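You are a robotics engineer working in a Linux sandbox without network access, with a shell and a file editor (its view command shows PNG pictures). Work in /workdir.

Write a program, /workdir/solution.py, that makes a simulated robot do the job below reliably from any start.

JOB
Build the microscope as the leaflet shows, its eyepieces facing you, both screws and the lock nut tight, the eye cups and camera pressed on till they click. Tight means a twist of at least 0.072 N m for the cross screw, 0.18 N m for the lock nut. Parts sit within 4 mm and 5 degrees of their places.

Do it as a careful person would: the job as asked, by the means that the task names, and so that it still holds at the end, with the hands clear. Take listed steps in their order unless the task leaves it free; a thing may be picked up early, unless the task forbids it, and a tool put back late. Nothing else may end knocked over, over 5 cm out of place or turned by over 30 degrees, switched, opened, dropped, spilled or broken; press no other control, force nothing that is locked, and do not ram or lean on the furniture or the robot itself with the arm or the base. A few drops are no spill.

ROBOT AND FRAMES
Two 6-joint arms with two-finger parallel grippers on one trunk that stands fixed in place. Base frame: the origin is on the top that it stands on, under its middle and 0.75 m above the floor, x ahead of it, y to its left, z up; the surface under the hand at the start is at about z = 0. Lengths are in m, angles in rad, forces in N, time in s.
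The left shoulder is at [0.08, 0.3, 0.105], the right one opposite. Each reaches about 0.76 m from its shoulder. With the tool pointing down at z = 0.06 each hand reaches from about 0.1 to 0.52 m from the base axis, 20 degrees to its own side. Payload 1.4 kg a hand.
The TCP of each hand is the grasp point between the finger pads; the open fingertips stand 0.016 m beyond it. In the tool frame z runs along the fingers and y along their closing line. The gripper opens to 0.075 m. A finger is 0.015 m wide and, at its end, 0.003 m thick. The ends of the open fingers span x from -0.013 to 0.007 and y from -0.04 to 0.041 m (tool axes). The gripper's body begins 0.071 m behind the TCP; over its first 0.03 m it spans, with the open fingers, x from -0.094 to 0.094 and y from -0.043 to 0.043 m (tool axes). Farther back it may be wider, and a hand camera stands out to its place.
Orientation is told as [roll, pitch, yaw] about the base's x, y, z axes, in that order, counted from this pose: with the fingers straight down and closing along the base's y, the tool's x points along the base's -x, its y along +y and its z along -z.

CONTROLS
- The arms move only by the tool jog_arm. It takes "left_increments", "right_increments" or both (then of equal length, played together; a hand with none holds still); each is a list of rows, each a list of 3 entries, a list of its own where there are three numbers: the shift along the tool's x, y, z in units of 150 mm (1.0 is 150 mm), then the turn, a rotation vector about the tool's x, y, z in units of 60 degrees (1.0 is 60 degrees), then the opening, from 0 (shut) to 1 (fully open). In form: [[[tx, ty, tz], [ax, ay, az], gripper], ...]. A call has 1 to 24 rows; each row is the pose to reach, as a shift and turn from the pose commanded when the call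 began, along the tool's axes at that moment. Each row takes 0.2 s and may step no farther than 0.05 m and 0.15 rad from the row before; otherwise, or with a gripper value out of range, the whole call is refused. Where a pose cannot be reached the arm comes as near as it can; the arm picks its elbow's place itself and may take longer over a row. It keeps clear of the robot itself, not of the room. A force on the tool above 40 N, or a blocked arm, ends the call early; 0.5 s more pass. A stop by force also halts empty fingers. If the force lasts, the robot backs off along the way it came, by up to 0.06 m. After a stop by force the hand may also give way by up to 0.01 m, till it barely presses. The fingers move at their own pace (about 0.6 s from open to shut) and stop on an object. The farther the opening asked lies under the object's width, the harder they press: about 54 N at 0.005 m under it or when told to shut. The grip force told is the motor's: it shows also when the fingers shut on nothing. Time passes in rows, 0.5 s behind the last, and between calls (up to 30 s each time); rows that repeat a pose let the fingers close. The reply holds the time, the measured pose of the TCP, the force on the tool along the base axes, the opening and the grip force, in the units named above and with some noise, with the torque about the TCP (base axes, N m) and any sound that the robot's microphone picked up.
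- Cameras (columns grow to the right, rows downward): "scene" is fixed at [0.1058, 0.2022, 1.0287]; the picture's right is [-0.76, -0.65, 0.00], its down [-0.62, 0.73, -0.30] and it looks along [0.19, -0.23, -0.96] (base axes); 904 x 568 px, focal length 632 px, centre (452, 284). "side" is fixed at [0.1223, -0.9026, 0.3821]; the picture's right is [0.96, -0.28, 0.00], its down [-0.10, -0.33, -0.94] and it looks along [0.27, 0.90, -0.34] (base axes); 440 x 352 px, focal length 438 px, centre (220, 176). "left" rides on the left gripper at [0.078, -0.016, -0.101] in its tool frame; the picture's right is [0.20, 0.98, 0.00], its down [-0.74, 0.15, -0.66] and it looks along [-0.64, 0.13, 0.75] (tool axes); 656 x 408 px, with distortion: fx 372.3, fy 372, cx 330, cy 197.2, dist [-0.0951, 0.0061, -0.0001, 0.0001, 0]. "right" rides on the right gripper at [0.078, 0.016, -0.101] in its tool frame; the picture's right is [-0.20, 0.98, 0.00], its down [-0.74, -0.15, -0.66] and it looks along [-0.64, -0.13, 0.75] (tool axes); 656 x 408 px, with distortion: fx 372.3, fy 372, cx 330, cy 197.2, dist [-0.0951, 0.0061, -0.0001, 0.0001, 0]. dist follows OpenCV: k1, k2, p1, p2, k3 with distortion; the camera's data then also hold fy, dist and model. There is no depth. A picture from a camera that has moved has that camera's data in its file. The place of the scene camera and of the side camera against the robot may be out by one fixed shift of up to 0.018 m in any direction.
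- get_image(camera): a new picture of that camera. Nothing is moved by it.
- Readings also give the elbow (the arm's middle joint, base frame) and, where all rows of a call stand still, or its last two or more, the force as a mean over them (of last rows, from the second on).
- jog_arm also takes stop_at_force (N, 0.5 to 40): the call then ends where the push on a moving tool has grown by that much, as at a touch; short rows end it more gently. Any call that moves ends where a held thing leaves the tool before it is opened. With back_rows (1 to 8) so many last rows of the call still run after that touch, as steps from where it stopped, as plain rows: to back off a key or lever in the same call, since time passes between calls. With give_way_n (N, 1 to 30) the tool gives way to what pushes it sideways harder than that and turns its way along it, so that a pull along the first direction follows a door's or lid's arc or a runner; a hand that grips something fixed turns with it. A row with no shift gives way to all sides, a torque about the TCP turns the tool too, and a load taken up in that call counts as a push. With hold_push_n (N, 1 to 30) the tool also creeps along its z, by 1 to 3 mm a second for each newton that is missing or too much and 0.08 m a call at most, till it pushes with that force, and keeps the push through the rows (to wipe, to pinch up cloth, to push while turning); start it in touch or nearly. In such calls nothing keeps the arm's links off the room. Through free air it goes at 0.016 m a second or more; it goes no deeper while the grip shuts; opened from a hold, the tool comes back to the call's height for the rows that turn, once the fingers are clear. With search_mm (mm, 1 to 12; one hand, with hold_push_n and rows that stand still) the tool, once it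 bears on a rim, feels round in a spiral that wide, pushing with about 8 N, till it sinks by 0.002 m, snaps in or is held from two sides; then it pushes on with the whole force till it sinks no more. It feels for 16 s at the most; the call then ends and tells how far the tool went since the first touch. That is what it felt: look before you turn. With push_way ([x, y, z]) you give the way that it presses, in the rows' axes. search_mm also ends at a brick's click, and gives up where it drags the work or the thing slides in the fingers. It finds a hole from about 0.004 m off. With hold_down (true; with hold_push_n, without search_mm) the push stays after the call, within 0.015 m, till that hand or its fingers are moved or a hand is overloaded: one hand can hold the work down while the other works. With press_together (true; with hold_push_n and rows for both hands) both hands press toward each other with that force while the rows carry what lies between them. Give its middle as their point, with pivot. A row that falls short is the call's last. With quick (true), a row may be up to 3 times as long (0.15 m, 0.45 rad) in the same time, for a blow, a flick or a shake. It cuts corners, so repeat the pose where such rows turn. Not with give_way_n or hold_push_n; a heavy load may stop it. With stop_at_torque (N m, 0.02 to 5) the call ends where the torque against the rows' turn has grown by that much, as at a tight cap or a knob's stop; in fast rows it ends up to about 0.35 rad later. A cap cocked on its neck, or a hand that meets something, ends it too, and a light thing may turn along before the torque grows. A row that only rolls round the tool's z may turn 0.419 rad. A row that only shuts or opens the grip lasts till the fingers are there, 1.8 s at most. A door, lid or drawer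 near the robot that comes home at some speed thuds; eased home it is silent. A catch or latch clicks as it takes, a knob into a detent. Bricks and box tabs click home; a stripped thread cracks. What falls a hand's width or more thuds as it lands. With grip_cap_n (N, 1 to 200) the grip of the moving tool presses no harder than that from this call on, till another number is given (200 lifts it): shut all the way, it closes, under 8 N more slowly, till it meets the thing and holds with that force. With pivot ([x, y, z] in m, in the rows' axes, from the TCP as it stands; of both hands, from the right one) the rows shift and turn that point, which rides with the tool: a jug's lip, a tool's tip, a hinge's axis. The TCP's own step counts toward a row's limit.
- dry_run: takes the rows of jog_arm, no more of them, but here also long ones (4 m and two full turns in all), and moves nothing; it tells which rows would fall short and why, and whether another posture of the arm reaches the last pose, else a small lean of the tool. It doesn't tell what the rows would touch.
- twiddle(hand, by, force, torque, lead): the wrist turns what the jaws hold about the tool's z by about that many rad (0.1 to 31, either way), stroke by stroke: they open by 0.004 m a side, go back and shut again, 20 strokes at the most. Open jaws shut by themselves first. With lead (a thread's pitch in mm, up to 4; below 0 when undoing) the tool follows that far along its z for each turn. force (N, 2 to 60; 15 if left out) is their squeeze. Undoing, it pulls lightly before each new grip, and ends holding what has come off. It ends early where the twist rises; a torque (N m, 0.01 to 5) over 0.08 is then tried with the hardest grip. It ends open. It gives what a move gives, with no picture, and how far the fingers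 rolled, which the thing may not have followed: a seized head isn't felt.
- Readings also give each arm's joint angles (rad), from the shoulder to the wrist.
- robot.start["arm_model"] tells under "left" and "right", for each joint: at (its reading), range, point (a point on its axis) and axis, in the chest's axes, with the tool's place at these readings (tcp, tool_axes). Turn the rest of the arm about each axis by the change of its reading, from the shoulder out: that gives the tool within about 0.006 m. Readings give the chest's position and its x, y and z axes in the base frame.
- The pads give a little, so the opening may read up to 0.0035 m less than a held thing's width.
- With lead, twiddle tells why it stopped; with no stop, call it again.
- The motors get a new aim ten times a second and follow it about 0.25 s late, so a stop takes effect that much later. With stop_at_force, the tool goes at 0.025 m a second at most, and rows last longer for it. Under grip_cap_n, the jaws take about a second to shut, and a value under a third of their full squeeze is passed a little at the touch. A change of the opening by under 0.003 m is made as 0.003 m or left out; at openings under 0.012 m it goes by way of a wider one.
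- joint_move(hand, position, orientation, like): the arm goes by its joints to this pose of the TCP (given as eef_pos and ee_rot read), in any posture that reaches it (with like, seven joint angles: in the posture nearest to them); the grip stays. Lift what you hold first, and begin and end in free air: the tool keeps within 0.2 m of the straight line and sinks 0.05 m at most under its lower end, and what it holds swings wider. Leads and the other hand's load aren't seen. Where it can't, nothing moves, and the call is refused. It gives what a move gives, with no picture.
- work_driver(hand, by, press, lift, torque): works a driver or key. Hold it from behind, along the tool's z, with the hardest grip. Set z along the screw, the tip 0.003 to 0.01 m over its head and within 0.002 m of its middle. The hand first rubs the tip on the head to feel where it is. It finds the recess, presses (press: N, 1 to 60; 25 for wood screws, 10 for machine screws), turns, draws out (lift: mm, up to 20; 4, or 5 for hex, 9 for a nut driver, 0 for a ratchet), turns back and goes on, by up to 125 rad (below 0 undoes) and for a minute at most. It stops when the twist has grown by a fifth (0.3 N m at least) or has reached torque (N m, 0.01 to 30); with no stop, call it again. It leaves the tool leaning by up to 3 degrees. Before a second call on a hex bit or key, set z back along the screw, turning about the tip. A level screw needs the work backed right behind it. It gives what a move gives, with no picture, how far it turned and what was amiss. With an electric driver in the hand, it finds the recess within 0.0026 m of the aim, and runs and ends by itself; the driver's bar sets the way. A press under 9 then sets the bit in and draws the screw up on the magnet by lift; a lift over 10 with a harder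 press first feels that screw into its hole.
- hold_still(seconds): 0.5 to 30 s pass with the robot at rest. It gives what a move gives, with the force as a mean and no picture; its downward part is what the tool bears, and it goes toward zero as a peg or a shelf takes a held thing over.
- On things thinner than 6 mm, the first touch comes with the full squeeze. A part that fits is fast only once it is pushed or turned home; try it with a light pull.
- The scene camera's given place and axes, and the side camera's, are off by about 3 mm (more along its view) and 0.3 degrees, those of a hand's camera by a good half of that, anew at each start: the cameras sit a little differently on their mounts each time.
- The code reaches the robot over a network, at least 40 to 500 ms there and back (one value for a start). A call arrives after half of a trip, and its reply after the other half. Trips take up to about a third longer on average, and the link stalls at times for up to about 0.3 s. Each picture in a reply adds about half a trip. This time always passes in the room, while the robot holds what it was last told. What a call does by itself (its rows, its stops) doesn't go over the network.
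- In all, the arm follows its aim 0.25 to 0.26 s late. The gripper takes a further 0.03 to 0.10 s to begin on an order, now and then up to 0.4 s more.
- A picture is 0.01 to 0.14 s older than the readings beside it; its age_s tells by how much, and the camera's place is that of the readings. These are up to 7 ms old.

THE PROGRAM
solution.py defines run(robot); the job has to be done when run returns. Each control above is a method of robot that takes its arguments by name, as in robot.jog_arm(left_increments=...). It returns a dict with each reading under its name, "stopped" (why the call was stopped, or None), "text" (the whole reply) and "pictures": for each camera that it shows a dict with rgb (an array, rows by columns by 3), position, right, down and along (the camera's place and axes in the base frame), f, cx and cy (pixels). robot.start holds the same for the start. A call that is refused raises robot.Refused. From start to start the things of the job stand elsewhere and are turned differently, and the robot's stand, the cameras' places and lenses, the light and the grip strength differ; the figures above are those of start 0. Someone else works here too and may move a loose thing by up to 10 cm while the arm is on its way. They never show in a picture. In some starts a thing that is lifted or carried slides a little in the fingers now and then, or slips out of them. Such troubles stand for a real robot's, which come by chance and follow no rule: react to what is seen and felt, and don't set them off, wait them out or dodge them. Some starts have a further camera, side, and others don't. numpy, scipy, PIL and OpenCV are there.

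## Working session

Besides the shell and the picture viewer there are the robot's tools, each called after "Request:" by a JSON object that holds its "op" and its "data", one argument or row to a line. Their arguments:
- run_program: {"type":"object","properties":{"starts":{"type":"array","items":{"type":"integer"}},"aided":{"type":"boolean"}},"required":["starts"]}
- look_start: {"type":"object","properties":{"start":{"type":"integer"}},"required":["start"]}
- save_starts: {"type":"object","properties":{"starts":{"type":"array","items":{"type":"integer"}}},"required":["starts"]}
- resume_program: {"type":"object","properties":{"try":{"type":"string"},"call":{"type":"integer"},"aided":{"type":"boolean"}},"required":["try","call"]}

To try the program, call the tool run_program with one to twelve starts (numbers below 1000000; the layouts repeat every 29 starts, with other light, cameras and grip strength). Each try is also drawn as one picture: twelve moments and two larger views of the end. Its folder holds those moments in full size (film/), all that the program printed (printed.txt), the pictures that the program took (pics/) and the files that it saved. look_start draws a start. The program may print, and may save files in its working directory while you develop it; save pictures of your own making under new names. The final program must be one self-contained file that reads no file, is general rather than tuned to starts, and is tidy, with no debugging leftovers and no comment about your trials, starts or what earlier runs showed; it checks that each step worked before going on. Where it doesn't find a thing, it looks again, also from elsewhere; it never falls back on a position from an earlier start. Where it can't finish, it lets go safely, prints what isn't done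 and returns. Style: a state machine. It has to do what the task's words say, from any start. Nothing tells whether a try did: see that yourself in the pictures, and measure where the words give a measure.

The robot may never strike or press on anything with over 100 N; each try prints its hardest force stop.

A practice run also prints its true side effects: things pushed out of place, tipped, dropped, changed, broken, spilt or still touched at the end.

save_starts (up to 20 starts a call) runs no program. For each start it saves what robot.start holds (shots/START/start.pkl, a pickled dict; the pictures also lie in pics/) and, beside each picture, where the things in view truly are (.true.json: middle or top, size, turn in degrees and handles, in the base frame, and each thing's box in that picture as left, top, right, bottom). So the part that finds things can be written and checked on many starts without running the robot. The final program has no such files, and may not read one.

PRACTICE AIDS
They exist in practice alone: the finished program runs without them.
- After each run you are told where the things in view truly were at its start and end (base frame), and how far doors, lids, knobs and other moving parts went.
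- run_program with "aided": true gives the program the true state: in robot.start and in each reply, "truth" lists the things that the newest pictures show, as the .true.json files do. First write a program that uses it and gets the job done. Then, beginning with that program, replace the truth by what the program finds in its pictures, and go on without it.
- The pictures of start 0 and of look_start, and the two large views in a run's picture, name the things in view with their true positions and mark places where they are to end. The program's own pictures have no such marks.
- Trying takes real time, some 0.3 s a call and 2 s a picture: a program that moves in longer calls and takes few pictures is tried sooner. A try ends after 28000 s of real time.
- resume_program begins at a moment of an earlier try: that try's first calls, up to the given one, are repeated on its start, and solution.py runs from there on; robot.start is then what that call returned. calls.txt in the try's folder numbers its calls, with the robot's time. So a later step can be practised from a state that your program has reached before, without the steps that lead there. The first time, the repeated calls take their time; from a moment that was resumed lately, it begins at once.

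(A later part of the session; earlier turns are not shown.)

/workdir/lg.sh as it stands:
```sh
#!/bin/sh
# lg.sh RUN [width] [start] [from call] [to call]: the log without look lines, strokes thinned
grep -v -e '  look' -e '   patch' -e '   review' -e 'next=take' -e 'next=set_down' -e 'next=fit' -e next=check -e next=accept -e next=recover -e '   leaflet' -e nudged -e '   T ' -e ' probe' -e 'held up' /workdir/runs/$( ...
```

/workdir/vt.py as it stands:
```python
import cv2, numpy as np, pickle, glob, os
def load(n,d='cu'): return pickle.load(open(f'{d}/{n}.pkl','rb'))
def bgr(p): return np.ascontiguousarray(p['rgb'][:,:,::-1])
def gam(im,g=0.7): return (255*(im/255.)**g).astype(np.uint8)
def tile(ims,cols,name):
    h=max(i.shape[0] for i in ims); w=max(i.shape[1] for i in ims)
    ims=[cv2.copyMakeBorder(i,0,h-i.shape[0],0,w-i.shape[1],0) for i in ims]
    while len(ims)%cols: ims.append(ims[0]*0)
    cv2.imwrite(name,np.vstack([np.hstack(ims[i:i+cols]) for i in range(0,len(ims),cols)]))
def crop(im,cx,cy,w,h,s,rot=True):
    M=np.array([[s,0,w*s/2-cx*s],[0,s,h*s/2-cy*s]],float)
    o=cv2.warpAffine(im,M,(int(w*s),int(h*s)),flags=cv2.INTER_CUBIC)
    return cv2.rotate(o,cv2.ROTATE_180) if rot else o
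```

```bash
cd /workdir; cat src/h_find.py
```

```text
from g_world import *
# ---------------------------------------------------------------------------------------------
# Finding things in a picture: patches that aren't table are compared with each kind's looks.

# For each colour, the least and most brightness and paleness of a top, then of a wall.
# Both are reckoned against the table: paleness 0 is its hue, 1 is grey, and more is bluish.
LOOKS = {WHITE: (-0.4, 9, 0.5, 1.6, -1.0, 9, -0.2, 1.6), BLACK: (-9, -0.25, 0.0, 1.75, -9, -0.45, -0.5, 1.75),
         GREY: (-0.8, 0.25, 0.4, 1.7, -9, 0.0, -0.3, 1.7), STEEL: (-0.8, 9, 0.35, 1.7, -1.1, 9, -0.4, 1.7),
         BLUE: (-9, 9, 1.75, 99, -9, 9, 1.3, 99), LENS: (-9, 9, 1.0, 99, -9, 9, 0.5, 99),
         RED: (-9, 9, -99, 99, -9, 9, -99, 99), YELLOW: (-0.6, 9, -99, 0.5, -9, 9, -99, 0.5),
         PAPER: (-1.5, 9, 0.3, 9, -1.5, 9, 0.3, 9), PINE: (-0.5, 9, -0.9, 0.35, -1.2, 9, -0.9, 0.35)}
AROUND = 2 * WOOD


class Search:
    """What a view shows besides the known things."""

    def __init__(self, world, view):
        self.world, self.view, self.picture = world, view, view.picture
        self.back = inv(view.camera.T)
        self.bodies = [(shape, self.back @ T) for shape, T in ROBOT]
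        self.explain()
        self.maps, self.strangers = self.classify(), []

    def explain(self, but=None):
        """Masks out the robot and the known things."""
        self.open = self.picture.free.copy()
        self.others = [(t.shape, self.back @ t.T) for t in self.view.amount if t.known and t is not but] + self.bodies
        for shape, T in self.others:
            for solid in shape.solids:
                self.picture.cover(apply(T, solid.corners), 6 if shape is LEAFLET.shape else 3, self.open)

    def on_table(self, uv, z=0.0):
        T = inv(self.back)
        rays = self.picture.rays(uv) @ T[:3, :3].T
        return T[:3, 3] + rays * ((z - T[2, 3]) / np.minimum(rays[:, 2:], -1e-3))

    def classify(self):
        """For each colour and side, a map of how much each pixel speaks for it; None with no table in view."""
        g = np.log(self.picture.image + 10)
        light, red, yellow = g.mean(-1), g[..., 0] - g[..., 1], g[..., 1] - g[..., 2]
        uv = np.argwhere(self.open[::4, ::4])[:, ::-1] * 4
        x, y, _ = self.on_table(uv).T
        u, v = uv[(x > -0.03) & (x < 0.6) & (y > -0.7) & (y < 0.6)].T
        warm = (red[v, u] > 0.08) & (red[v, u] < 0.42) & (yellow[v, u] > 0.22) & (yellow[v, u] < 0.55)
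        if warm.sum() < 300:
            return None
        u, v = u[warm], v[warm]
        red, yellow = red - np.median(red[v, u]), yellow - np.median(yellow[v, u])
        pale = -(0.18 * red + 0.25 * yellow) / 0.095
        hue = (np.abs(pale) < 0.35) & (red < 0.15)
        share = (hue & (light > np.median(light[v, u]) - 0.7)).astype(np.float32)
        light = light - (cv2.blur(light * share, (101, 101)) + 0.02 * np.median(light[v, u])) / (cv2.blur(share, (101, 101)) + 0.02)
        self.wood, self.light = hue & (light > -0.6), light
        uv = np.argwhere(cv2.erode((self.wood & self.open)[::2, ::2], np.ones((3, 3), np.uint8)))[:, ::-1] * 2
        x, y, _ = self.on_table(uv).T
        uv = np.vstack([uv[(x > -0.08) & (x < 0.72) & (np.abs(y) < 0.86)], np.c_[u, v][:3]])
        self.top = cv2.fillConvexPoly(np.zeros_like(self.open), cv2.convexHull(uv.astype(np.int32)), 1)
        maps = np.zeros((2 * len(ALBEDO), *light.shape), np.float32)
        maps[AROUND] = np.where(self.wood, 1, -1)
        for colour, limits in LOOKS.items():
            for side, (dark, bright, least, most) in enumerate((limits[:4], limits[4:])):
                fits = (light > dark) & (light < bright) & (pale > least) & (pale < most) & ((red > 0.2) == (colour == RED))
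                maps[2 * colour + side] = np.where(fits, np.where(self.wood, 0.3, 1), -1)
        return maps

    def pattern(self, shape, T, count):
        """Points over a body as the camera sees it and on the table round it, with the map for each."""
        uv = self.picture.project(apply(self.back @ T, shape.rows[:, :3]))
        low, high = np.clip([uv.min(0), uv.max(0)], -60, np.array(self.open.shape[::-1]) + 60)
        step = max(math.sqrt(np.prod(high - low) / count), 1.0)
        rim = math.ceil(2.0 / step) + 1
        us, vs = (np.arange(a - (rim + 1) * step, b + (rim + 2) * step, step) for a, b in zip(low, high))
        uv = grid(us, vs, 0)[:, :2]
        rays = self.picture.rays(uv)
        depth, what = cast([(shape, self.back @ T)], rays)
        inside = (what[:, 0] == 0).reshape(len(vs), len(us)).astype(np.uint8)
        near, far = (cv2.dilate(inside, np.ones((2 * k + 1,) * 2, np.uint8)).ravel() > 0 for k in (rim - 1, rim))
        around, inside = self.on_table(uv[far & ~near]), inside.ravel() > 0
        around = around[around[:, 0] < 0.67]
        points = np.vstack([apply(inv(self.back), rays[inside] * depth[inside, None]), around])
        return points, np.r_[2 * what[inside, 3] + (what[inside, 2] > 0), np.full(len(around), AROUND)].astype(int)

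    def likeness(self, shape, T, shifts=np.zeros((1, 3)), count=900):
        """How well the colours in and round a body agree with the picture, under each shift."""
        points, labels = self.pattern(shape, T, count)
        uv = self.picture.project(apply(self.back, points + shifts[:, None]))
        u, v = np.moveaxis(np.clip(np.round(uv).astype(int), 0, np.array(self.open.shape[::-1]) - 1), -1, 0)
        votes, least = self.maps[labels, v, u] * self.open[v, u], 0.3 if shape is LEAFLET.shape else 0.75
        inner, outer = (votes[:, part].sum(1) / np.maximum(self.open[v, u][:, part].sum(1), least * part.sum() + 1)
                        for part in (labels != AROUND, labels == AROUND))
        return 0.6 * inner + 0.4 * outer

    def islands(self):
        """Numbers the connected areas that aren't table."""
        return cv2.connectedComponents(cv2.morphologyEx((~self.wood).astype(np.uint8), cv2.MORPH_CLOSE, np.ones((3, 3), np.uint8)))[1]

    def outline(self, shape, T, margin=0):
        mask = np.ones_like(self.open)
        for solid in shape.solids:
            self.picture.cover(apply(self.back @ T, solid.corners), margin, mask)
        return mask == 0

    def match(self, kind, T):
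        """A screw resembles a piece of many a larger thing, so it has to fill an island of its own."""
        likeness = self.likeness(kind.shape, T)[0]
        if kind is not SCREW:
            return likeness
        own = self.outline(kind.shape, T)
        island = np.isin(self.islands, np.setdiff1d(self.islands[own], [0]))
        overlap = (own & island).sum() / max((own | island).sum(), 1)
        return min(0.15 + (likeness + overlap) / 2, 3.5 * (overlap - 0.25))

    def guess(self, kind, middle, reach, rests, yaws):
        """The pose near a point at which the colours agree best, and how well."""
        steps = np.linspace(-reach, reach, 11)
        shifts, best = grid(steps, steps, 0.0), (-1.0, None)
        for rest in rests:
            lying = rest[2, 2] < 0.9
            for yaw in yaws or np.arange(0, 360 // (1 if lying else kind.folds or 360), 15):
                T = rz(yaw * DEG) @ rest
                T = shift(*(middle - apply(T, kind.shape.centre))[:2], 0) @ T
                scores = self.likeness(kind.shape, T, shifts, 150)
                best = max(best, (scores.max(), pose(shifts[scores.argmax()]) @ T), key=lambda b: b[0])
        return best

    def patches(self):
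        """The middle, width and mean votes of each patch that is neither table nor known, the largest first."""
        strange = cv2.morphologyEx((self.open & ~self.wood).astype(np.uint8), cv2.MORPH_CLOSE, np.ones((3, 3), np.uint8))
        found = []
        for neck in (1, 5, 11):
            mask = cv2.morphologyEx(strange & self.top, cv2.MORPH_OPEN, cv2.getStructuringElement(cv2.MORPH_ELLIPSE, (neck, neck)))
            count, labels, stats, middles = cv2.connectedComponentsWithStats(mask)
            for k in sorted(range(1, count), key=lambda k: -stats[k, 4]):
                x, y, w, h, area = stats[k]
                place = self.on_table(middles[k][None])[0]
                scale = apply(self.back, place)[2] / self.picture.f[0]
                own = labels[y:y + h, x:x + w] == k
                if (area > 5 * neck ** 2 and 0 < scale < 3 * MM and self.world.may_hold(place)
                        and self.open[y:y + h, x:x + w][own].mean() > 0.7):
                    found.append((middles[k], math.sqrt(area), scale, (self.maps[:, y:y + h, x:x + w][:, own] > 0).mean(1)))
        return found

    def confirm(self, kind, T, metres, degrees):
        """Fits a guess to the edges. Gives its worth and pose."""
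        if not (kind.folds or T[2, 2] < 0.9):
            degrees = 0.1
        A = adjoint(inv(T) @ self.view.camera.T)
        prior = on_table(T, metres, degrees) + A @ self.view.camera.doubt() @ A.T
        fit = Fit(self.picture, [(kind.shape, self.back @ T)] + self.others, prior)
        if fit.amount < 5 or fit.solve().quality < SEEN:
            return 0.0, T
        T = inv(self.back) @ fit.T
        return fit.quality + self.match(kind, T), T

    def best_turn(self, kind, T, worth):
        """The best of a pose and of those turned from it that may be taken for it."""
        turns = [(180,), (-20, 20, 70, 90, 110)][kind.folds == 2] if kind.folds or T[2, 2] < 0.9 else ()
        for angles in ((-25, 0, 25, 155, 180, 205), (-12, 12, 168, 180, 192)) if kind is SCREW else (turns,):
            others = [self.confirm(kind, about(apply(T, kind.shape.centre), rz(angle * DEG)) @ T, 2 * MM, 6) for angle in angles]
            worth, T = max([(worth, T)] + others, key=lambda option: option[0])
        return worth, T

    def adopt(self, thing, T, worth):
        """Takes a thing to be at rest at about T, and lets this view place it."""
        rest = min(thing.kind.rests, key=lambda rest: norm(rest[2] - T[2]))
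        level = turn_onto(T[:3, :3] @ rest[2, :3], UP) @ pose(R=T[:3, :3])
        middle = apply(T, thing.shape.centre)
        eye = self.view.camera.T[:3, 3]
        height = apply(rest, thing.shape.centre)[2]
        middle = eye + (middle - eye) * (height - eye[2]) / (middle[2] - eye[2])
        thing.put(pose(middle) @ level @ pose(-thing.shape.centre), 0.03, 20)
        camera = self.view.camera
        error = twist(inv(inv(camera.T) @ thing.T) @ self.back @ T)
        thing.measure(camera, error, loosely(thing.shape, 0.004 * norm(middle - eye), 2))
        self.world.observe(self.view, thing)
        thing.grain, thing.worth = self.grain(thing), worth
        self.explain()

    def grain(self, thing):
        return norm(apply(self.back @ thing.T, thing.shape.centre)) / self.picture.f[0]

    def review(self, thing):
        """Checks that a loose thing is what it was taken for, and that it lies the right way round."""
        self.explain(thing)
        uv = self.picture.project(apply(self.back @ thing.T, thing.kind.skin))
        if self.open[self.outline(thing.shape, thing.T, 3)].mean() > (0.99 if thing.kind is SCREW else 0.7):
            worth = self.view.quality[thing] + self.match(thing.kind, thing.T)
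            best, T = self.best_turn(thing.kind, thing.T, worth + 0.05)
            note("   review", thing.kind.name, worth, best)
            if best < SURE and self.has_rival(uv.mean(0), best) or best < (1.2 if thing.kind is SCREW else 1.1):
                self.world.doubt_in(thing)
            elif best > worth + 0.05:
                self.adopt(thing, T, best)
            thing.grain, thing.worth = min(thing.grain, self.grain(thing)), max(thing.worth, worth)
        self.explain()

    def has_rival(self, middle, worth):
        """Whether the patch at a place in the picture is taken for one of the missing things, which matches it better."""
        patches = [patch for patch in self.patches() if norm(patch[0] - middle) < 0.7 * patch[1]]
        return any(self.identify(*patch, False, worth + 0.15) for patch in patches[:1])

    def run(self, fallen=False):
        """Looks for the things that aren't known. With fallen, also for such as lie on their sides."""
        if self.maps is None:
            return
        for thing in list(self.view.quality):
            unsure = self.view.lacks(thing) or fallen and thing.worth < SURE
            if thing.loose and self.grain(thing) < (2 if unsure else 0.7) * thing.grain:
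                self.review(thing)
        for thing in self.world.things[-2:]:
            if not thing.known:
                guesses = [self.guess(LEAFLET, (0.6, y, 0), 0.06, LEAFLET.rests, (-8, 0, 8)) for y in np.arange(-0.6, 0.7, 0.12)]
                score, T = max(guesses, key=lambda g: g[0])
                worth, T = self.confirm(LEAFLET, T, 8 * MM, 3) if score > 0.5 else (0, T)
                note("   leaflet", score, worth, T[:2, 3], yaw_of(T) / DEG)
                if worth < 1.2:
                    break
                self.adopt(thing, T, worth)
        tried, patches = [], self.patches()
        while patches:
            middle, width, scale, votes = patches.pop(0)
            if all(norm(np.r_[middle, 2 * width] - other) > 0.25 * width for other in tried):
                tried.append(np.r_[middle, 2 * width])
                if self.identify(middle, width, scale, votes, fallen):
                    patches = self.patches()
        self.strangers = [self.on_table(middle[None])[0] for middle, width, scale, _ in self.patches() if 5 * MM < width * scale < 0.1]
        self.chart()

    def identify(self, middle, width, scale, votes, fallen, least=0.0):
        """Tells whether a patch is one of the things that aren't known."""
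        wanted, size, guesses = {t.kind: t for t in self.world.things[:-2] if not t.known}, width * scale, []
        for kind in wanted:
            if (kind.sizes[0] < size < kind.sizes[1] and kind.shape.radius > 10 * scale
                    and votes[kind.colours].max() > 0.25):
                rests = kind.rests if fallen else kind.rests[:1]
                place = self.on_table(middle[None], apply(rests[0], kind.shape.centre)[2] if kind is not COLUMN else 0.03)[0]
                reach = 0.4 * kind.shape.radius + 2 * MM
                guesses.append((*self.guess(kind, place, reach, rests, None), kind, reach))
        if BLOCK in wanted and size < 8 * MM and scale < 1.5 * MM and votes[2 * BLACK] > 0.25:
            x, y, _ = self.on_table(middle[None], BLOCK.shape.high[2])[0]
            poses = [shift(x, y, 0) @ rz(a * DEG) @ mm(18, 0, 0) for a in range(0, 360, 6)]
            T = min(poses, key=lambda T: self.picture.sample(self.picture.image, self.picture.project(apply(self.back @ T, [(0.018, 0, 0.011)]))).sum())
            guesses.append((1.0, T, BLOCK, 4 * MM))
        found = [(*self.confirm(kind, T, reach / 8 + MM, 6), kind)
                 for score, T, kind, reach in sorted(guesses, key=lambda g: -g[0])[:3] if score > 0.35]
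        worth, T, kind = max(found, key=lambda f: f[0], default=(0, None, None))
        found and note("   patch", middle.round(), size * 1000, scale * 1000, *["%s %.2f" % (f[2].name, f[0]) for f in found])
        if worth > (0.5 if kind is SCREW else 1.0):
            worth, T = self.best_turn(kind, T, worth)
        taken = worth > 1.0 and worth > max(self.world.worth_needed(kind, T), least)
        if taken:
            self.adopt(wanted[kind], T, worth)
        return taken

    def chart(self):
        table = self.world.table
        seen = apply(self.back, table.points)
        uv = self.picture.project(seen)
        near = (seen[:, 2] > 0.05) & (np.hypot(seen[:, 0], seen[:, 1]) < 1.3 * seen[:, 2])
        light = cv2.GaussianBlur(self.light, (0, 0), 1.3)
        edges = np.hypot(cv2.Sobel(light, -1, 1, 0), cv2.Sobel(light, -1, 0, 1)) > 0.3
        marred = cv2.dilate(cv2.erode(self.open, np.ones((5, 5), np.uint8)) & (edges | ~self.wood), np.ones((5, 5), np.uint8))
        masks = (self.open & self.wood, self.open & ~self.wood, marred)
        table.mark(*(near & (self.picture.sample(mask, uv, cv2.INTER_NEAREST) > 0) for mask in masks), self.world.known())
```

```bash
cd /workdir; cat src/l_fit.py
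```

```text
from k_hands import *
# ---------------------------------------------------------------------------------------------
# Fitting a held part into or over its seat.


class Fitting:
    ASIDE = np.array([(0, 0), (0, 0), (0.9, 0), (-0.9, 0), (0, 0.9), (0, -0.9), (0, 0)]) * MM

    def __init__(self, hands, step, carrier, stance):
        self.hands, self.world, self.step, self.carrier, self.stance = hands, hands.world, step, carrier, stance
        self.arm = hands.arms[stance.hand]
        self.thing, self.view = self.arm.held, None
        self.seat = step.seat @ min(step.kind.turns, key=lambda turn: norm(carrier.T @ step.seat @ turn - stance.T))

    @property
    def axis(self):
        return (self.carrier.T @ self.seat)[:3, 2]

    def goal(self, height, aside=(0, 0)):
        return self.carrier.T @ self.seat @ shift(*aside, height) @ ry(self.step.tilt) @ inv(self.thing.local)

    def offset(self):
        return twist(inv(self.carrier.T @ self.seat) @ self.thing.T)

    def look(self):
        """Near its seat, a part's shadow may be taken for it."""
        self.view = self.hands.look_at_load(self.arm, True)

    def slipped(self):
        slip = twist(self.thing.local @ self.stance.grip.T)
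        return norm(slip[:3]) > (3 * MM if self.stance.grip.squash else 7 * MM) or abs(slip[4]) > 12 * DEG

    def look_in_touch(self):
        """The wrist bends under a load, and the part may slide in the fingers."""
        tool = self.arm.tool
        tool.loosen(40 * tool.wobble())
        self.thing.loosen(loosely(self.thing.shape, 0.4 * MM, 0.7))
        self.carrier.loosen(self.carrier.play / 2)
        self.look()
        tool.loosen(40 * tool.wobble())

    def is_below(self, height):
        """Whether the part is seen to be in line with its seat and lower than a height."""
        self.look_in_touch()
        offset = self.offset()
        note("seen", offset - [0, 0, self.step.depth, 0, 0, 0], self.arm.force, height * 1000)
        strayed = self.carrier.spins and (self.view.lacks(self.carrier, 0.35) or offset[2] < -4 * MM)
        return offset[2] < height and norm(offset[:2]) < 4 * MM and not strayed

    def insert(self):
        arm, step = self.arm, self.step
        self.world.clicked = self.world.thudded = False
        arm.travel(arm.joints_for(self.goal(step.depth + HOVER)))
        view = self.hands.look_at_load(arm)
        note("load", self.thing.kind.name, view.quality.get(self.thing, 0.0), twist(self.thing.local @ self.stance.grip.T))
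        if not view.lacks(self.thing, 0.3) and not self.slipped():
            arm.settle(self.goal(step.depth + HOVER), 2 * MM, self.thing.local[:3, 3], self.axis)
            if step.tilt:
                return self.dip()
            free = arm.force
            for attempt, aside in enumerate(self.ASIDE):
                self.hover(aside)
                if (arm.force - free) @ self.axis > 11:
                    break
                if self.enter(attempt) and self.slide():
                    return
                self.back_off(9 * MM)
                if self.slipped():
                    break
            self.back_off(HOVER)
        if self.slipped():
            raise Trouble("the %s has slid in the fingers" % step.name)
        self.world.refused.append((arm.hand, arm.tool.q))
        raise Trouble("the %s does not go in" % step.name)

    def back_off(self, height):
        self.arm.glide([pose(self.axis * max(self.step.depth + height - self.offset()[2], height / 2)) @ self.arm.tool.T], 4 * MM)
        self.look_in_touch()

    def hover(self, aside):
        arm, depth = self.arm, self.step.depth
        arm.glide([self.goal(depth + 5 * MM, aside)], 4 * MM)
        for k in range(3):
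            self.look()
            if k and norm(self.offset()[:2] - aside) < 0.45 * MM:
                break
            arm.settle(self.goal(depth + 2.7 * MM, aside), 0.3 * MM, self.thing.local[:3, 3], self.axis)
        note("hover", self.offset(), np.sqrt(np.diag(self.thing.doubt(self.carrier))), arm.force)

    def dip(self):
        """Dips the low edge of a flat part into its seat and pushes it against the seat's wall, which centres it."""
        self.hover(np.array([-2.5, 0]) * MM)
        self.arm.keep_aim(self.arm.tool.T)
        self.arm.glide([self.goal(self.step.depth + z * MM, (x * MM, 0)) for x, z in ((-2.5, -0.3), (0, -1.3), (3, -2.5))], 1 * MM)
        self.look_in_touch()
        note("dipped", self.offset(), self.arm.force)

    def enter(self, attempt):
        """Brings the part's end into the seat. A part that stops on the rim is moved round on it, unless the seat would spin."""
        arm, step = self.arm, self.step
        way = min(step.depth - step.short, 5 * MM)
        arm.keep_aim(arm.tool.T)
        arm.glide([pose(self.axis * (step.depth - way - 2 * MM - self.offset()[2])) @ arm.tool.T], 1.5 * MM)
        note("probe", self.offset() - [0, 0, step.depth, 0, 0, 0], arm.force)
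        height = step.depth - 0.55 * way
        if self.is_below(height):
            return True
        if self.carrier.spins and self.axis[2] < 0.9 or self.stance.grip.squash:
            return False
        self.wiggle(2 * MM)
        if self.is_below(height):
            return True
        if self.stance.grip.T[2, 3] < 45 * MM and step.depth > 10.5 * MM or attempt > 4:
            self.feel_round(3)
            return self.is_below(height)
        return False

    def wiggle(self, radius):
        """Moves the part round in small circles under the light push that it has."""
        arm, (x, y) = self.arm, (self.carrier.T @ self.seat)[:3, :2].T
        turns = [(radius * min(k / 6, 1, (19 - k) / 2), k * math.pi / 4) for k in range(1, 20)]
        arm.play([pose(r * (x * math.cos(a) + y * math.sin(a))) @ arm.aim for r, a in turns])
        note("wiggled")

    def feel_round(self, millimetres):
        arm = self.arm
        arm.play([arm.aim] * 2, hold_push_n=6, push_way=(arm.aim[:3, :3].T @ -self.axis).tolist(), search_mm=millimetres)
        arm.aim = arm.told

    def slide(self):
        """Takes the part the rest of the way, and tells whether it got there. A long seat guides the part by itself."""
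        arm, step = self.arm, self.step
        while self.offset()[2] > step.short + 0.018:
            height = self.offset()[2]
            arm.glide([pose(-self.axis * min(0.03, height - step.short - 0.008)) @ arm.tool.T], 6 * MM)
            self.look_in_touch()
            note("slid", self.offset(), arm.force)
            if self.offset()[2] > height - 5 * MM:
                return height < min(0.045, step.depth - 0.02)
        if step.depth > 0.03:
            arm.glide([pose(-self.axis * (self.offset()[2] + 2 * MM)) @ arm.tool.T], 3 * MM)
            self.look_in_touch()
            return True
        if self.offset()[2] > step.short + 8 * MM:
            arm.glide([self.goal(step.short + 5 * MM)], 3 * MM)
            if not self.is_below(step.short + 9 * MM):
                return False
        arm.glide([self.goal(step.short - 2 * MM)], 3 * MM)
        return self.is_below(step.short + (2.5 if not step.clicks else 3.4 if self.axis[2] < 0.9 else 5) * MM)

    def straighten(self):
        """Turns a part that is in its seat to the right heading."""
        for _ in range(3):
            place = apply(self.thing.T, (0, 0, 0))
            self.arm.glide([about(place, nudge(np.r_[0, 0, 0, -self.axis * self.offset()[5]])) @ self.arm.tool.T], 2 * MM)
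            self.arm.keep_aim(self.arm.tool.T)
            self.look_in_touch()
            note("straightened", self.offset(), self.arm.force)
            if abs(self.offset()[5]) < 1 * DEG:
                break

    def let_go(self):
        """A part that spins would be turned by a wrist that springs back, so the hand first eases off."""
        arm, step = self.arm, self.step
        if step.spins:
            arm.glide([pose(self.axis * 0.5 * MM) @ arm.tool.T])
        self.hands.release(arm, self.stance, self.carrier)
        step.place(self.thing, self.carrier)
        self.hands.withdraw(arm, self.stance)


class Pressing:
    """Presses a part that sits on the head home with the fingertips."""

    OPENING, FORCES = 26 * MM, (5, 9, 13, 17, 21, 25, 29)

    def __init__(self, hands, step, thing):
        self.hands, self.step, self.thing, self.astray = hands, step, thing, False
        stances = Planner(hands.world, thing).in_place()
        if not stances:
            raise Stuck("no hand has room to press the %s" % step.name)
        stance = min(stances, key=lambda s: s.cost + 10 * max(0.05 - self.room(s), 0) + 2 * abs((s.T @ s.grip.T)[:3, 2] @ thing.parent.T[:3, 0]))
        note("pressing", desc(stance), self.room(stance))
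        self.arm = hands.use(stance.hand)
        thing.relabel(stance.T)
        corners = apply(stance.grip.T, TIP_CORNERS)
        tip = np.average(corners, 0, np.exp(-corners[:, 2] / MM))
        self.touch = pose(UP * thing.shape.high[2] - tip) @ stance.grip.T

    def room(self, stance):
        """How far the command stays from the joints' limits in a firm push."""
        tool = self.hands.world.tools[stance.hand]
        q = tool.rough_joints(stance.T @ shift(0, 0, 0.015) @ stance.grip.T)
        return -1.0 if q is None else joint_room(q + tool.leading(q, FINGERTIP, -24 * stance.T[:3, 2]))

    def goal(self, height):
        return self.thing.T @ shift(0, 0, height) @ self.touch

    def look(self):
        tool, head = self.arm.tool, self.thing.parent
        tool.loosen(40 * tool.wobble())
        head.loosen(head.play / 2)
        self.astray = self.hands.look(self.arm.hand).lacks(self.thing, 0.3)

    def run(self):
        """The fingertips creep ahead under the push, so each new try starts farther back."""
        arm, creep = self.arm, np.zeros(3)
        arm.travel(arm.joints_for(self.goal(HOVER + 8 * MM)), self.OPENING)
        for _ in range(3):
            aside = -creep * min(1, 11 * MM / (norm(creep) + 1e-9))
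            for height, tolerance in ((12 * MM, 1.5 * MM), (4 * MM, 0.7 * MM)):
                self.hands.look(arm.hand)
                arm.glide([pose(aside) @ self.goal(height)], 5 * MM)
                arm.settle(pose(aside) @ self.goal(height), tolerance, FINGERTIP, self.thing.T[:3, 2])
            creep = self.push(aside) - aside
            if self.hands.world.clicked or self.astray or norm(creep) < 6 * MM:
                break
        arm.glide([self.goal(HOVER + 8 * MM)])

    def push(self, aside):
        """Pushes harder and harder till the click is heard, and tells where on the part the fingertips were then.

        The push aims at the head's axis, or the head would spin."""
        arm, world = self.arm, self.hands.world
        start, axis, place = pose(aside) @ self.goal(-1 * MM), self.thing.T[:3, 2], self.thing.T[:3, 3]
        inward = unit((self.thing.parent.T[:3, 3] - apply(start, FINGERTIP)) * (1, 1, 0))
        way, against, pushes = inward * norm(axis[:2]) - UP * axis[2], np.zeros(3), []
        for force in self.FORCES:
            pushes += [arm.command(pose(against) @ start, way * (force - less)) for less in (4, 2, 0)]
            going = arm.play(pushes[-3:] + pushes[-1:] * 2)
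            self.look()
            drift, spot = self.thing.T[:3, 3] - place, apply(arm.tool.T - self.goal(0), FINGERTIP)
            drift, spot = (v - axis * (axis @ v) for v in (drift, spot))
            against -= 0.7 * drift
            note("pressed", force, self.step.offset(self.thing), drift * 1000, spot * 1000, arm.force)
            if world.clicked or self.astray or not going or max(norm(drift), norm(spot)) > 10 * MM:
                break
        arm.play(pushes[::-2] + [arm.command(pose(axis * height) @ start) for height in (0, 4 * MM, 10 * MM, 15 * MM)])
        return spot
```

```bash
cd /workdir; ./lg.sh 68 170 18 1300 1445; echo; ./lg.sh 68 170 27 1470 1540
```

```text
1317 hover [0.7 0.2 22.4|-0.1 -0.2 -0.3] [0.3 0.4 0.4|0.2 0.2 0.5] [0.2 1.1 -2.1]
1319 seen [1.6 -0.3 -7.3|0.5 -0.1 -0.5] [1.1 -0.3 0.6] 17.25
1321 seen [1.9 -0.1 -15.6|0.4 -0.0 0.2] [-1 -3.2 2.4] 9
1323 seen [3.9 -0.2 -24.7|0.7 1.0 1.6] [-0.2 -3 1.3] 2.5
1332 hover [0.0 0.1 22.8|0.3 0.1 0.3] [0.3 0.2 0.4|0.3 0.3 1.5] [0.4 -1.7 2.5]
1334 seen [-0.8 1.0 -3.6|0.0 -1.0 -0.2] [-5.8 -0.5 5.1] 17.25
1336   sought binocular head 0.3597 0.6628 [0.0 -0.1 0.1|0.4 0.0 34.2]
1336   sought eyepiece 0.267 0.4917 [0.0 0.0 0.0|0.0 0.0 0.0]
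1336 seen [-17.7 6.4 -4.7|-13.5 -22.1 -22.7] [-1.1 -0.1 4.7] 9
1338 TROUBLE the right arm does not reach
1341 load eyepiece [-0.1 0.0 0.1|0.1 0.0 -0.0]
1343 put eyepiece [-0.7 0.4 0.7|0.2 -0.3 -0.4]
1347 == right eyepiece next=plan t=2035 cpu=115
1347 == right eyepiece next=straighten t=2035 cpu=115
1350 result 0.856 266.7 [-0.2 -0.4 -0.0|0.2 -0.5 34.0] [0.3 0.2 0.3|0.2 0.2 0.2]
1350 straighten binocular head [-0.2 -0.4 -0.0|0.2 -0.5 34.0] r c3.0 l20 w28 h19 z46
1362 grip binocular head 0.0274 [0.4 0.4 0.7|-0.1 0.4 -0.1]
1365 straightened [-0.8 -0.3 -0.1|0.1 -0.2 0.5] [0.4 -3 1.1]
1371 result 0.6687 240.9 [-1.2 -0.8 -0.1|0.1 -0.2 0.9] [0.4 0.4 0.3|0.2 0.3 0.3]
1371 == right eyepiece next=plan t=2071 cpu=117
1371 == right eyepiece next=fetch t=2071 cpu=117
1371 errand right eyepiece eyepiece True r c0.5 l10 w28 h45^ z40 r c1.3 l10 w28 h0 z40 b0.6 [0.32 -0.435]
1383 grip eyepiece 0.0266 [1.1 1.2 -0.2|-0.1 0.4 0.0]
1388 load eyepiece 0.6532 [-1.1 0.1 0.1|0.1 -0.4 0.0]
1408 hover [0.2 -1.2 22.5|0.5 0.1 0.1] [0.6 0.3 0.5|0.3 0.3 0.5] [1.2 -1 1]
1410 seen [-0.2 0.1 -6.2|0.7 0.2 0.4] [-0.1 -2.7 1.3] 17.25
1412 seen [-0.3 -0.0 -14.8|0.5 -0.5 -0.3] [1 -1.3 1.9] 9
1414 seen [0.0 0.8 -20.6|0.4 -0.8 -0.2] [-1.2 -0.2 5.8] 2.5
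1418 result 0.8983 90.41 [0.5 0.1 -0.1|0.2 -0.5 0.0] [0.6 0.5 0.6|0.8 0.8 0.1]
1418 == left eye cup next=plan t=2123 cpu=120
1418 == left eye cup next=fetch t=2123 cpu=120
1418 errand left eye cup eye cup True r c0.5 l10 w34 h-165^ z19 r c1.2 l10 w34 h1 z19 b0.5 [0.279 -0.382]
1426 grip eye cup 0.0298 [-0.1 -0.5 1.2|-0.2 -0.3 0.2]
1430   sought eye cup 0.09265 0.3782 [0.0 0.0 0.0|0.0 0.0 0.0]
1430 load eye cup 0.09265 [0.0 0.0 -1.2|0.0 0.3 -0.0]
1430 TROUBLE the left eye cup does not go in
1433   sought eye cup 0.03323 0.05872 [0.0 0.0 0.0|0.0 0.0 0.0]
1433 load eye cup [-0.0 -0.0 0.0|-0.0 -0.0 0.0]
1434 put eye cup [0.0 0.0 -0.6|-0.0 0.3 0.1]
1438 == left eye cup next=plan t=2161 cpu=123
1438 == left eye cup next=fetch t=2161 cpu=123
1438 errand left eye cup eye cup True r c0.5 l10 w34 h-165^ z19 r c1.2 l10 w34 h2 z19 b0.5 [0.279 -0.382]
1442 TROUBLE the eye cup is not in its place

1477    ! heard: snap
1478 pressed 5 [-0.2 -0.2 1.7|-0.0 -0.0 0.0] [0.226 0.702 0.189] [0.319 -0.212 0.336] [-5.4 2.2 8]
1481 result 0.7983 180.6 [-0.4 -0.3 1.7|0.1 -0.0 0.0] [0.3 0.2 0.4|0.4 0.4 0.2]
1481 == right eye cup next=plan t=2775 cpu=135
1481 == right eye cup next=fetch t=2775 cpu=135
1481 errand right eye cup eye cup True r c0.7 l10 w34 h-75^ z19 r c1.1 l10 w34 h10^ z19 b0.4 [0.291 -0.295]
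1489 grip eye cup 0.0298 [-0.5 0.3 0.5|0.1 0.3 -0.3]
1494   sought eye cup 0.09215 0.3632 [0.0 0.0 0.0|0.0 0.0 0.0]
1494 load eye cup 0.09215 [0.5 -0.0 -0.5|-0.0 -0.2 0.0]
1494 TROUBLE the right eye cup does not go in
1497   sought eye cup 0.02894 0.07946 [0.0 0.0 0.0|0.0 0.0 0.0]
1497 load eye cup [-0.0 0.0 0.0|-0.0 -0.0 -0.0]
1498 put eye cup [-0.8 -0.7 -0.7|0.0 0.3 -0.4]
1502 == right eye cup next=plan t=2826 cpu=140
1502 == right eye cup next=fetch t=2826 cpu=140
1502 errand right eye cup eye cup True r c0.6 l10 w34 h-135^ z19 r c1.1 l10 w34 h9 z19 b0.5 [0.292 -0.296]
1506 TROUBLE the eye cup is not in its place
1508 == right eye cup next=plan t=2837 cpu=141
1508 == right eye cup next=fetch t=2837 cpu=141
1508 errand right eye cup eye cup True r c0.7 l10 w34 h-75^ z19 r c1.1 l10 w34 h9 z19 b0.5 [0.292 -0.296]
1515 grip eye cup 0.0317 [0.8 0.1 0.7|-0.2 0.1 -0.2]
1520 load eye cup 0.8186 [-0.3 0.0 -0.7|0.0 -0.2 0.0]
1531 hover [-0.1 0.2 10.7|-0.0 0.6 0.3] [0.2 0.2 0.3|0.4 0.3 0.5] [-0.3 -1.7 1.6]
1533 seen [0.5 -0.5 -5.7|-0.1 0.8 0.4] [-2 -1.2 5.3] 5.25
1535 seen [-0.2 -1.0 -8.6|0.3 0.7 -0.0] [-2.8 -1.5 4.4] 3.4
1539 result 0.7805 186.5 [0.3 -0.1 2.0|-0.3 -0.6 0.0] [0.3 0.3 0.6|0.9 0.8 0.1]
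1539 == right eye cup next=press t=2884 cpu=145
1539 pressing r c0.5 l0 w34 h-5 z19 0.4002
```

```bash
cd /workdir; grep -hE "(grip|load) eye cup" runs/06[568]_start*/log.txt | awk '/grip/{printf "\n%s %s %s %s %s %s", $5,$6,$7,$8,$9,$10} /load/{printf " -> %s %s %s %s", $5,$6,$7,$8}' | sort | cut -c1-110; grep -E "^(142[0-9]|143[0-9]) " runs/068_start18/log.txt | cut -c1-200;  python3 ov.py 68_18 1423 1430 -s 1
```

```text
0.0275 [0.5 0.1 -0.5|0.3 -0.0 -0.4]
0.0295 [-0.1 -0.3 0.5|-0.2 0.2 0.3] -> 0.6673 [0.7 -0.2 -0.1|0.1
0.0295 [0.4 -0.0 1.1|-0.4 -0.2 -0.2] -> 0.631 [-0.5 -0.3 -1.0|0.1
0.0296 [-0.2 -1.2 0.4|0.0 -0.2 0.1] -> 0.6079 [0.3 0.0 -0.2|0.0
0.0296 [-0.7 0.5 0.3|-0.1 -0.3 -0.1] -> 0.6688 [-2.2 -0.4 3.3|-1.0
0.0296 [0.3 0.6 0.3|-0.3 -0.1 -0.5] -> 0.6255 [-0.3 0.3 -0.1|-0.2
0.0297 [0.0 -0.2 0.2|-0.5 -0.1 -0.0] -> 0.5261 [-0.1 -0.1 -0.2|0.1
0.0297 [0.4 -0.4 0.1|0.0 -0.1 0.1] -> 0.5823 [-0.1 0.2 -1.9|-0.2
0.0298 [-0.1 -0.1 -0.4|0.1 -0.0 0.3] -> 0.6332 [-0.4 -0.2 0.2|0.1
0.0298 [-0.1 -0.5 1.2|-0.2 -0.3 0.2] -> 0.09265 [0.0 0.0 -1.2|0.0 -> [-0.0 -0.0 0.0|-0.0 -0.0
0.0298 [-0.1 -0.7 0.9|-0.2 -0.4 0.1] -> 0.5477 [0.2 0.2 -0.7|-0.1
0.0298 [-0.5 0.3 0.5|0.1 0.3 -0.3] -> 0.09215 [0.5 -0.0 -0.5|-0.0 -> [-0.0 0.0 0.0|-0.0 -0.0
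0.0298 [0.1 -0.6 0.1|0.5 -0.3 -0.1] -> 0.5317 [-0.2 0.2 -0.1|-0.1
0.0299 [-0.5 -0.1 0.1|0.1 -0.3 -0.1] -> [0.5 0.2 0.0|-0.2 0.4
0.0299 [-0.7 0.1 0.7|0.0 -0.0 -0.0] -> 0.4303 [0.7 -0.0 -0.7|-0.0
0.0299 [0.4 0.4 0.0|0.2 0.0 -0.0] -> 0.6372 [-0.2 0.2 0.2|-0.1
0.0299 [0.9 -0.0 0.2|0.0 0.1 -0.2] -> [-1.3 0.2 -0.2|-0.2 -0.3
0.03 [-0.4 -0.1 -0.4|0.2 -0.4 -0.2] -> 0.5798 [0.5 -0.2 0.5|0.1
0.03 [0.2 -0.2 0.0|0.1 0.3 -0.1] -> 0.6287 [-0.1 -0.3 0.1|0.1
0.03 [0.4 0.5 -0.4|0.1 -0.3 -0.3] -> 0.5852 [-0.4 0.1 0.6|-0.1
0.0301 [-0.2 -0.2 -0.4|0.2 0.0 -0.3] -> 0.6596 [0.4 -0.1 0.7|0.1
0.0302 [-1.4 0.4 -0.6|-0.1 -0.3 0.0] -> [1.2 0.0 0.5|-0.0 0.3
0.0302 [0.1 -0.1 -0.7|0.6 0.1 -0.2] -> [-0.1 -0.2 0.5|0.1 -0.2
0.0302 [0.1 0.1 0.2|-0.5 0.1 -0.4] -> 0.4394 [-0.1 -0.0 -0.2|0.0
0.0304 [-0.2 0.5 1.0|-0.0 -0.2 0.2] -> 0.6308 [0.5 0.2 -0.7|-0.1
0.0304 [-0.5 -0.7 1.1|-0.2 0.0 -0.4] -> 0.4846 [0.2 -0.0 -1.2|-0.0
0.0304 [-1.1 0.1 -0.1|0.2 -0.1 0.3] -> 0.596 [1.1 0.2 0.2|-0.1
0.0304 [0.4 0.4 0.8|-0.1 0.1 -0.1] -> 0.6184 [-0.4 -0.3 -0.7|0.1
0.0304 [1.0 -0.4 1.2|0.1 0.2 -0.0] -> 0.7027 [-0.7 0.3 -0.7|-0.1
0.0305 [-0.1 0.9 0.3|-0.0 -0.4 -0.5] -> 0.6817 [0.2 0.2 -0.3|-0.1
0.0305 [-0.6 0.2 1.1|0.0 0.2 0.2] -> 0.5293 [0.5 -0.0 -1.1|0.0
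0.0305 [0.3 0.3 0.4|-0.1 -0.2 0.3] -> 0.5905 [-0.1 0.1 -0.1|-0.0
0.0305 [0.5 -0.2 0.2|0.1 -0.0 -0.1] -> 0.6743 [-0.2 -0.4 0.0|0.1
0.0306 [-0.2 -0.1 0.8|-0.2 -0.4 0.4] -> 0.5798 [-0.9 -0.8 -1.5|-1.1
0.0307 [-0.4 0.1 0.5|0.4 0.1 -0.3] -> 0.6055 [-0.6 -0.1 -0.9|-0.0
0.0308 [-0.9 0.5 1.0|0.4 -0.1 -0.3] -> 0.6724 [1.1 -0.1 -0.8|0.0
0.031 [0.4 -0.4 -0.3|0.1 -0.2 0.1] -> 0.7763 [-0.2 0.1 0.6|-0.1
0.0312 [-0.0 0.1 -0.1|0.4 -0.3 0.1] -> 0.6565 [-0.4 -0.0 0.0|-0.1
0.0312 [-0.1 -0.4 0.4|-0.1 0.0 0.3] -> 0.564 [-0.1 -0.1 -0.4|0.0
0.0312 [-0.1 0.5 -0.0|-0.2 -0.2 -0.0] -> 0.7646 [0.3 -0.0 0.2|-0.0
0.0312 [0.2 0.1 0.6|0.1 0.0 -0.2] -> 0.6927 [-0.6 -0.3 -0.7|0.1
0.0312 [1.1 0.1 0.3|0.5 0.0 0.1] -> 0.7054 [-0.7 0.1 -0.1|-0.0
0.0313 [0.1 0.3 0.8|0.4 0.3 -0.3] -> 0.8011 [-0.0 -0.1 -0.8|-0.0
0.0313 [0.2 -0.3 0.4|-0.2 0.1 0.1] -> 0.7838 [-0.5 -0.2 -0.5|0.1
0.0313 [0.5 0.0 1.0|-0.2 -0.2 0.1] -> 0.6038 [-0.3 -0.2 -0.9|0.1
0.0313 [1.8 0.8 1.8|-0.0 0.1 -0.3] -> [-2.1 -0.0 -2.3|-0.0 -0.0
0.0314 [-0.0 0.5 0.2|-0.1 0.3 -0.0] -> 0.5868 [0.3 -0.1 0.0|0.0
0.0314 [0.4 -0.5 0.6|0.1 0.2 -0.3] -> 0.7427 [-0.4 0.0 -0.5|-0.0
0.0315 [0.5 -0.2 0.4|0.1 0.0 -0.4] -> 0.7316 [-0.6 -0.0 -0.4|-0.0
0.0317 [0.7 -0.7 0.5|-0.0 -0.0 -0.3] -> [0.6 0.1 0.3|0.0 0.1
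0.0317 [0.8 0.1 0.7|-0.2 0.1 -0.2] -> 0.8186 [-0.3 0.0 -0.7|0.0
1421   look base:183/0.78 cup:184/0.86 clip:79/0.89 disc:74/0.33 space:63/0.92 lamp:25/0.92 colum:22/0.91 clip:14/0.90
1423   look base:152/0.79 cup:179/0.87 clip:86/0.88 disc:57/0.36 space:45/0.92 colum:23/0.86
1426 grip eye cup 0.0298 [-0.1 -0.5 1.2|-0.2 -0.3 0.2]
1427 == checkpoint left eye cup next=fit t=2138 cpu=121
1430   look base:68/0.95 head:145/0.47 cup:123/0.09 lamp:64/0.92 barre:56/0.86 eyepi:52/0.82 eyepi:34/0.92 arm:22/0.73 nut:6/0.86
1430   sought eye cup 0.09265 0.3782 [0.0 0.0 0.0|0.0 0.0 0.0]
1430 load eye cup 0.09265 [0.0 0.0 -1.2|0.0 0.3 -0.0]
1430 TROUBLE the left eye cup does not go in
1430 == checkpoint left eye cup next=recover t=2147 cpu=122
1433   look base:181/0.82 cup:123/0.03 clip:84/0.90 disc:54/0.34 space:51/0.92 colum:26/0.84
1433   sought eye cup 0.03323 0.05872 [0.0 0.0 0.0|0.0 0.0 0.0]
1433 load eye cup [-0.0 -0.0 0.0|-0.0 -0.0 0.0]
1434 put eye cup [0.0 0.0 -0.6|-0.0 0.3 0.1]
1438   look base:174/0.80 cup:186/0.01 clip:79/0.88 space:65/0.94 disc:62/0.31 colum:22/0.85
1438 == checkpoint left eye cup next=plan t=2161 cpu=123
1438 == checkpoint left eye cup next=fetch t=2161 cpu=123
1438 errand left eye cup eye cup True r c0.5 l10 w34 h-165^ z19 r c1.2 l10 w34 h2 z19 b0.5 [0.279 -0.382]
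1438 == checkpoint left eye cup next=take t=2161 cpu=123
1423 base:152/0.79 cup:179/0.87 clip:86/0.88 disc:57/0.36 space:45/0.92 colum:23/0.86
1430 base:68/0.95 head:145/0.47 cup:123/0.09 lamp:64/0.92 barre:56/0.86 eyepi:52/0.82 eyepi:34/0.92 arm:22/0.73 nut:6/0.86
```

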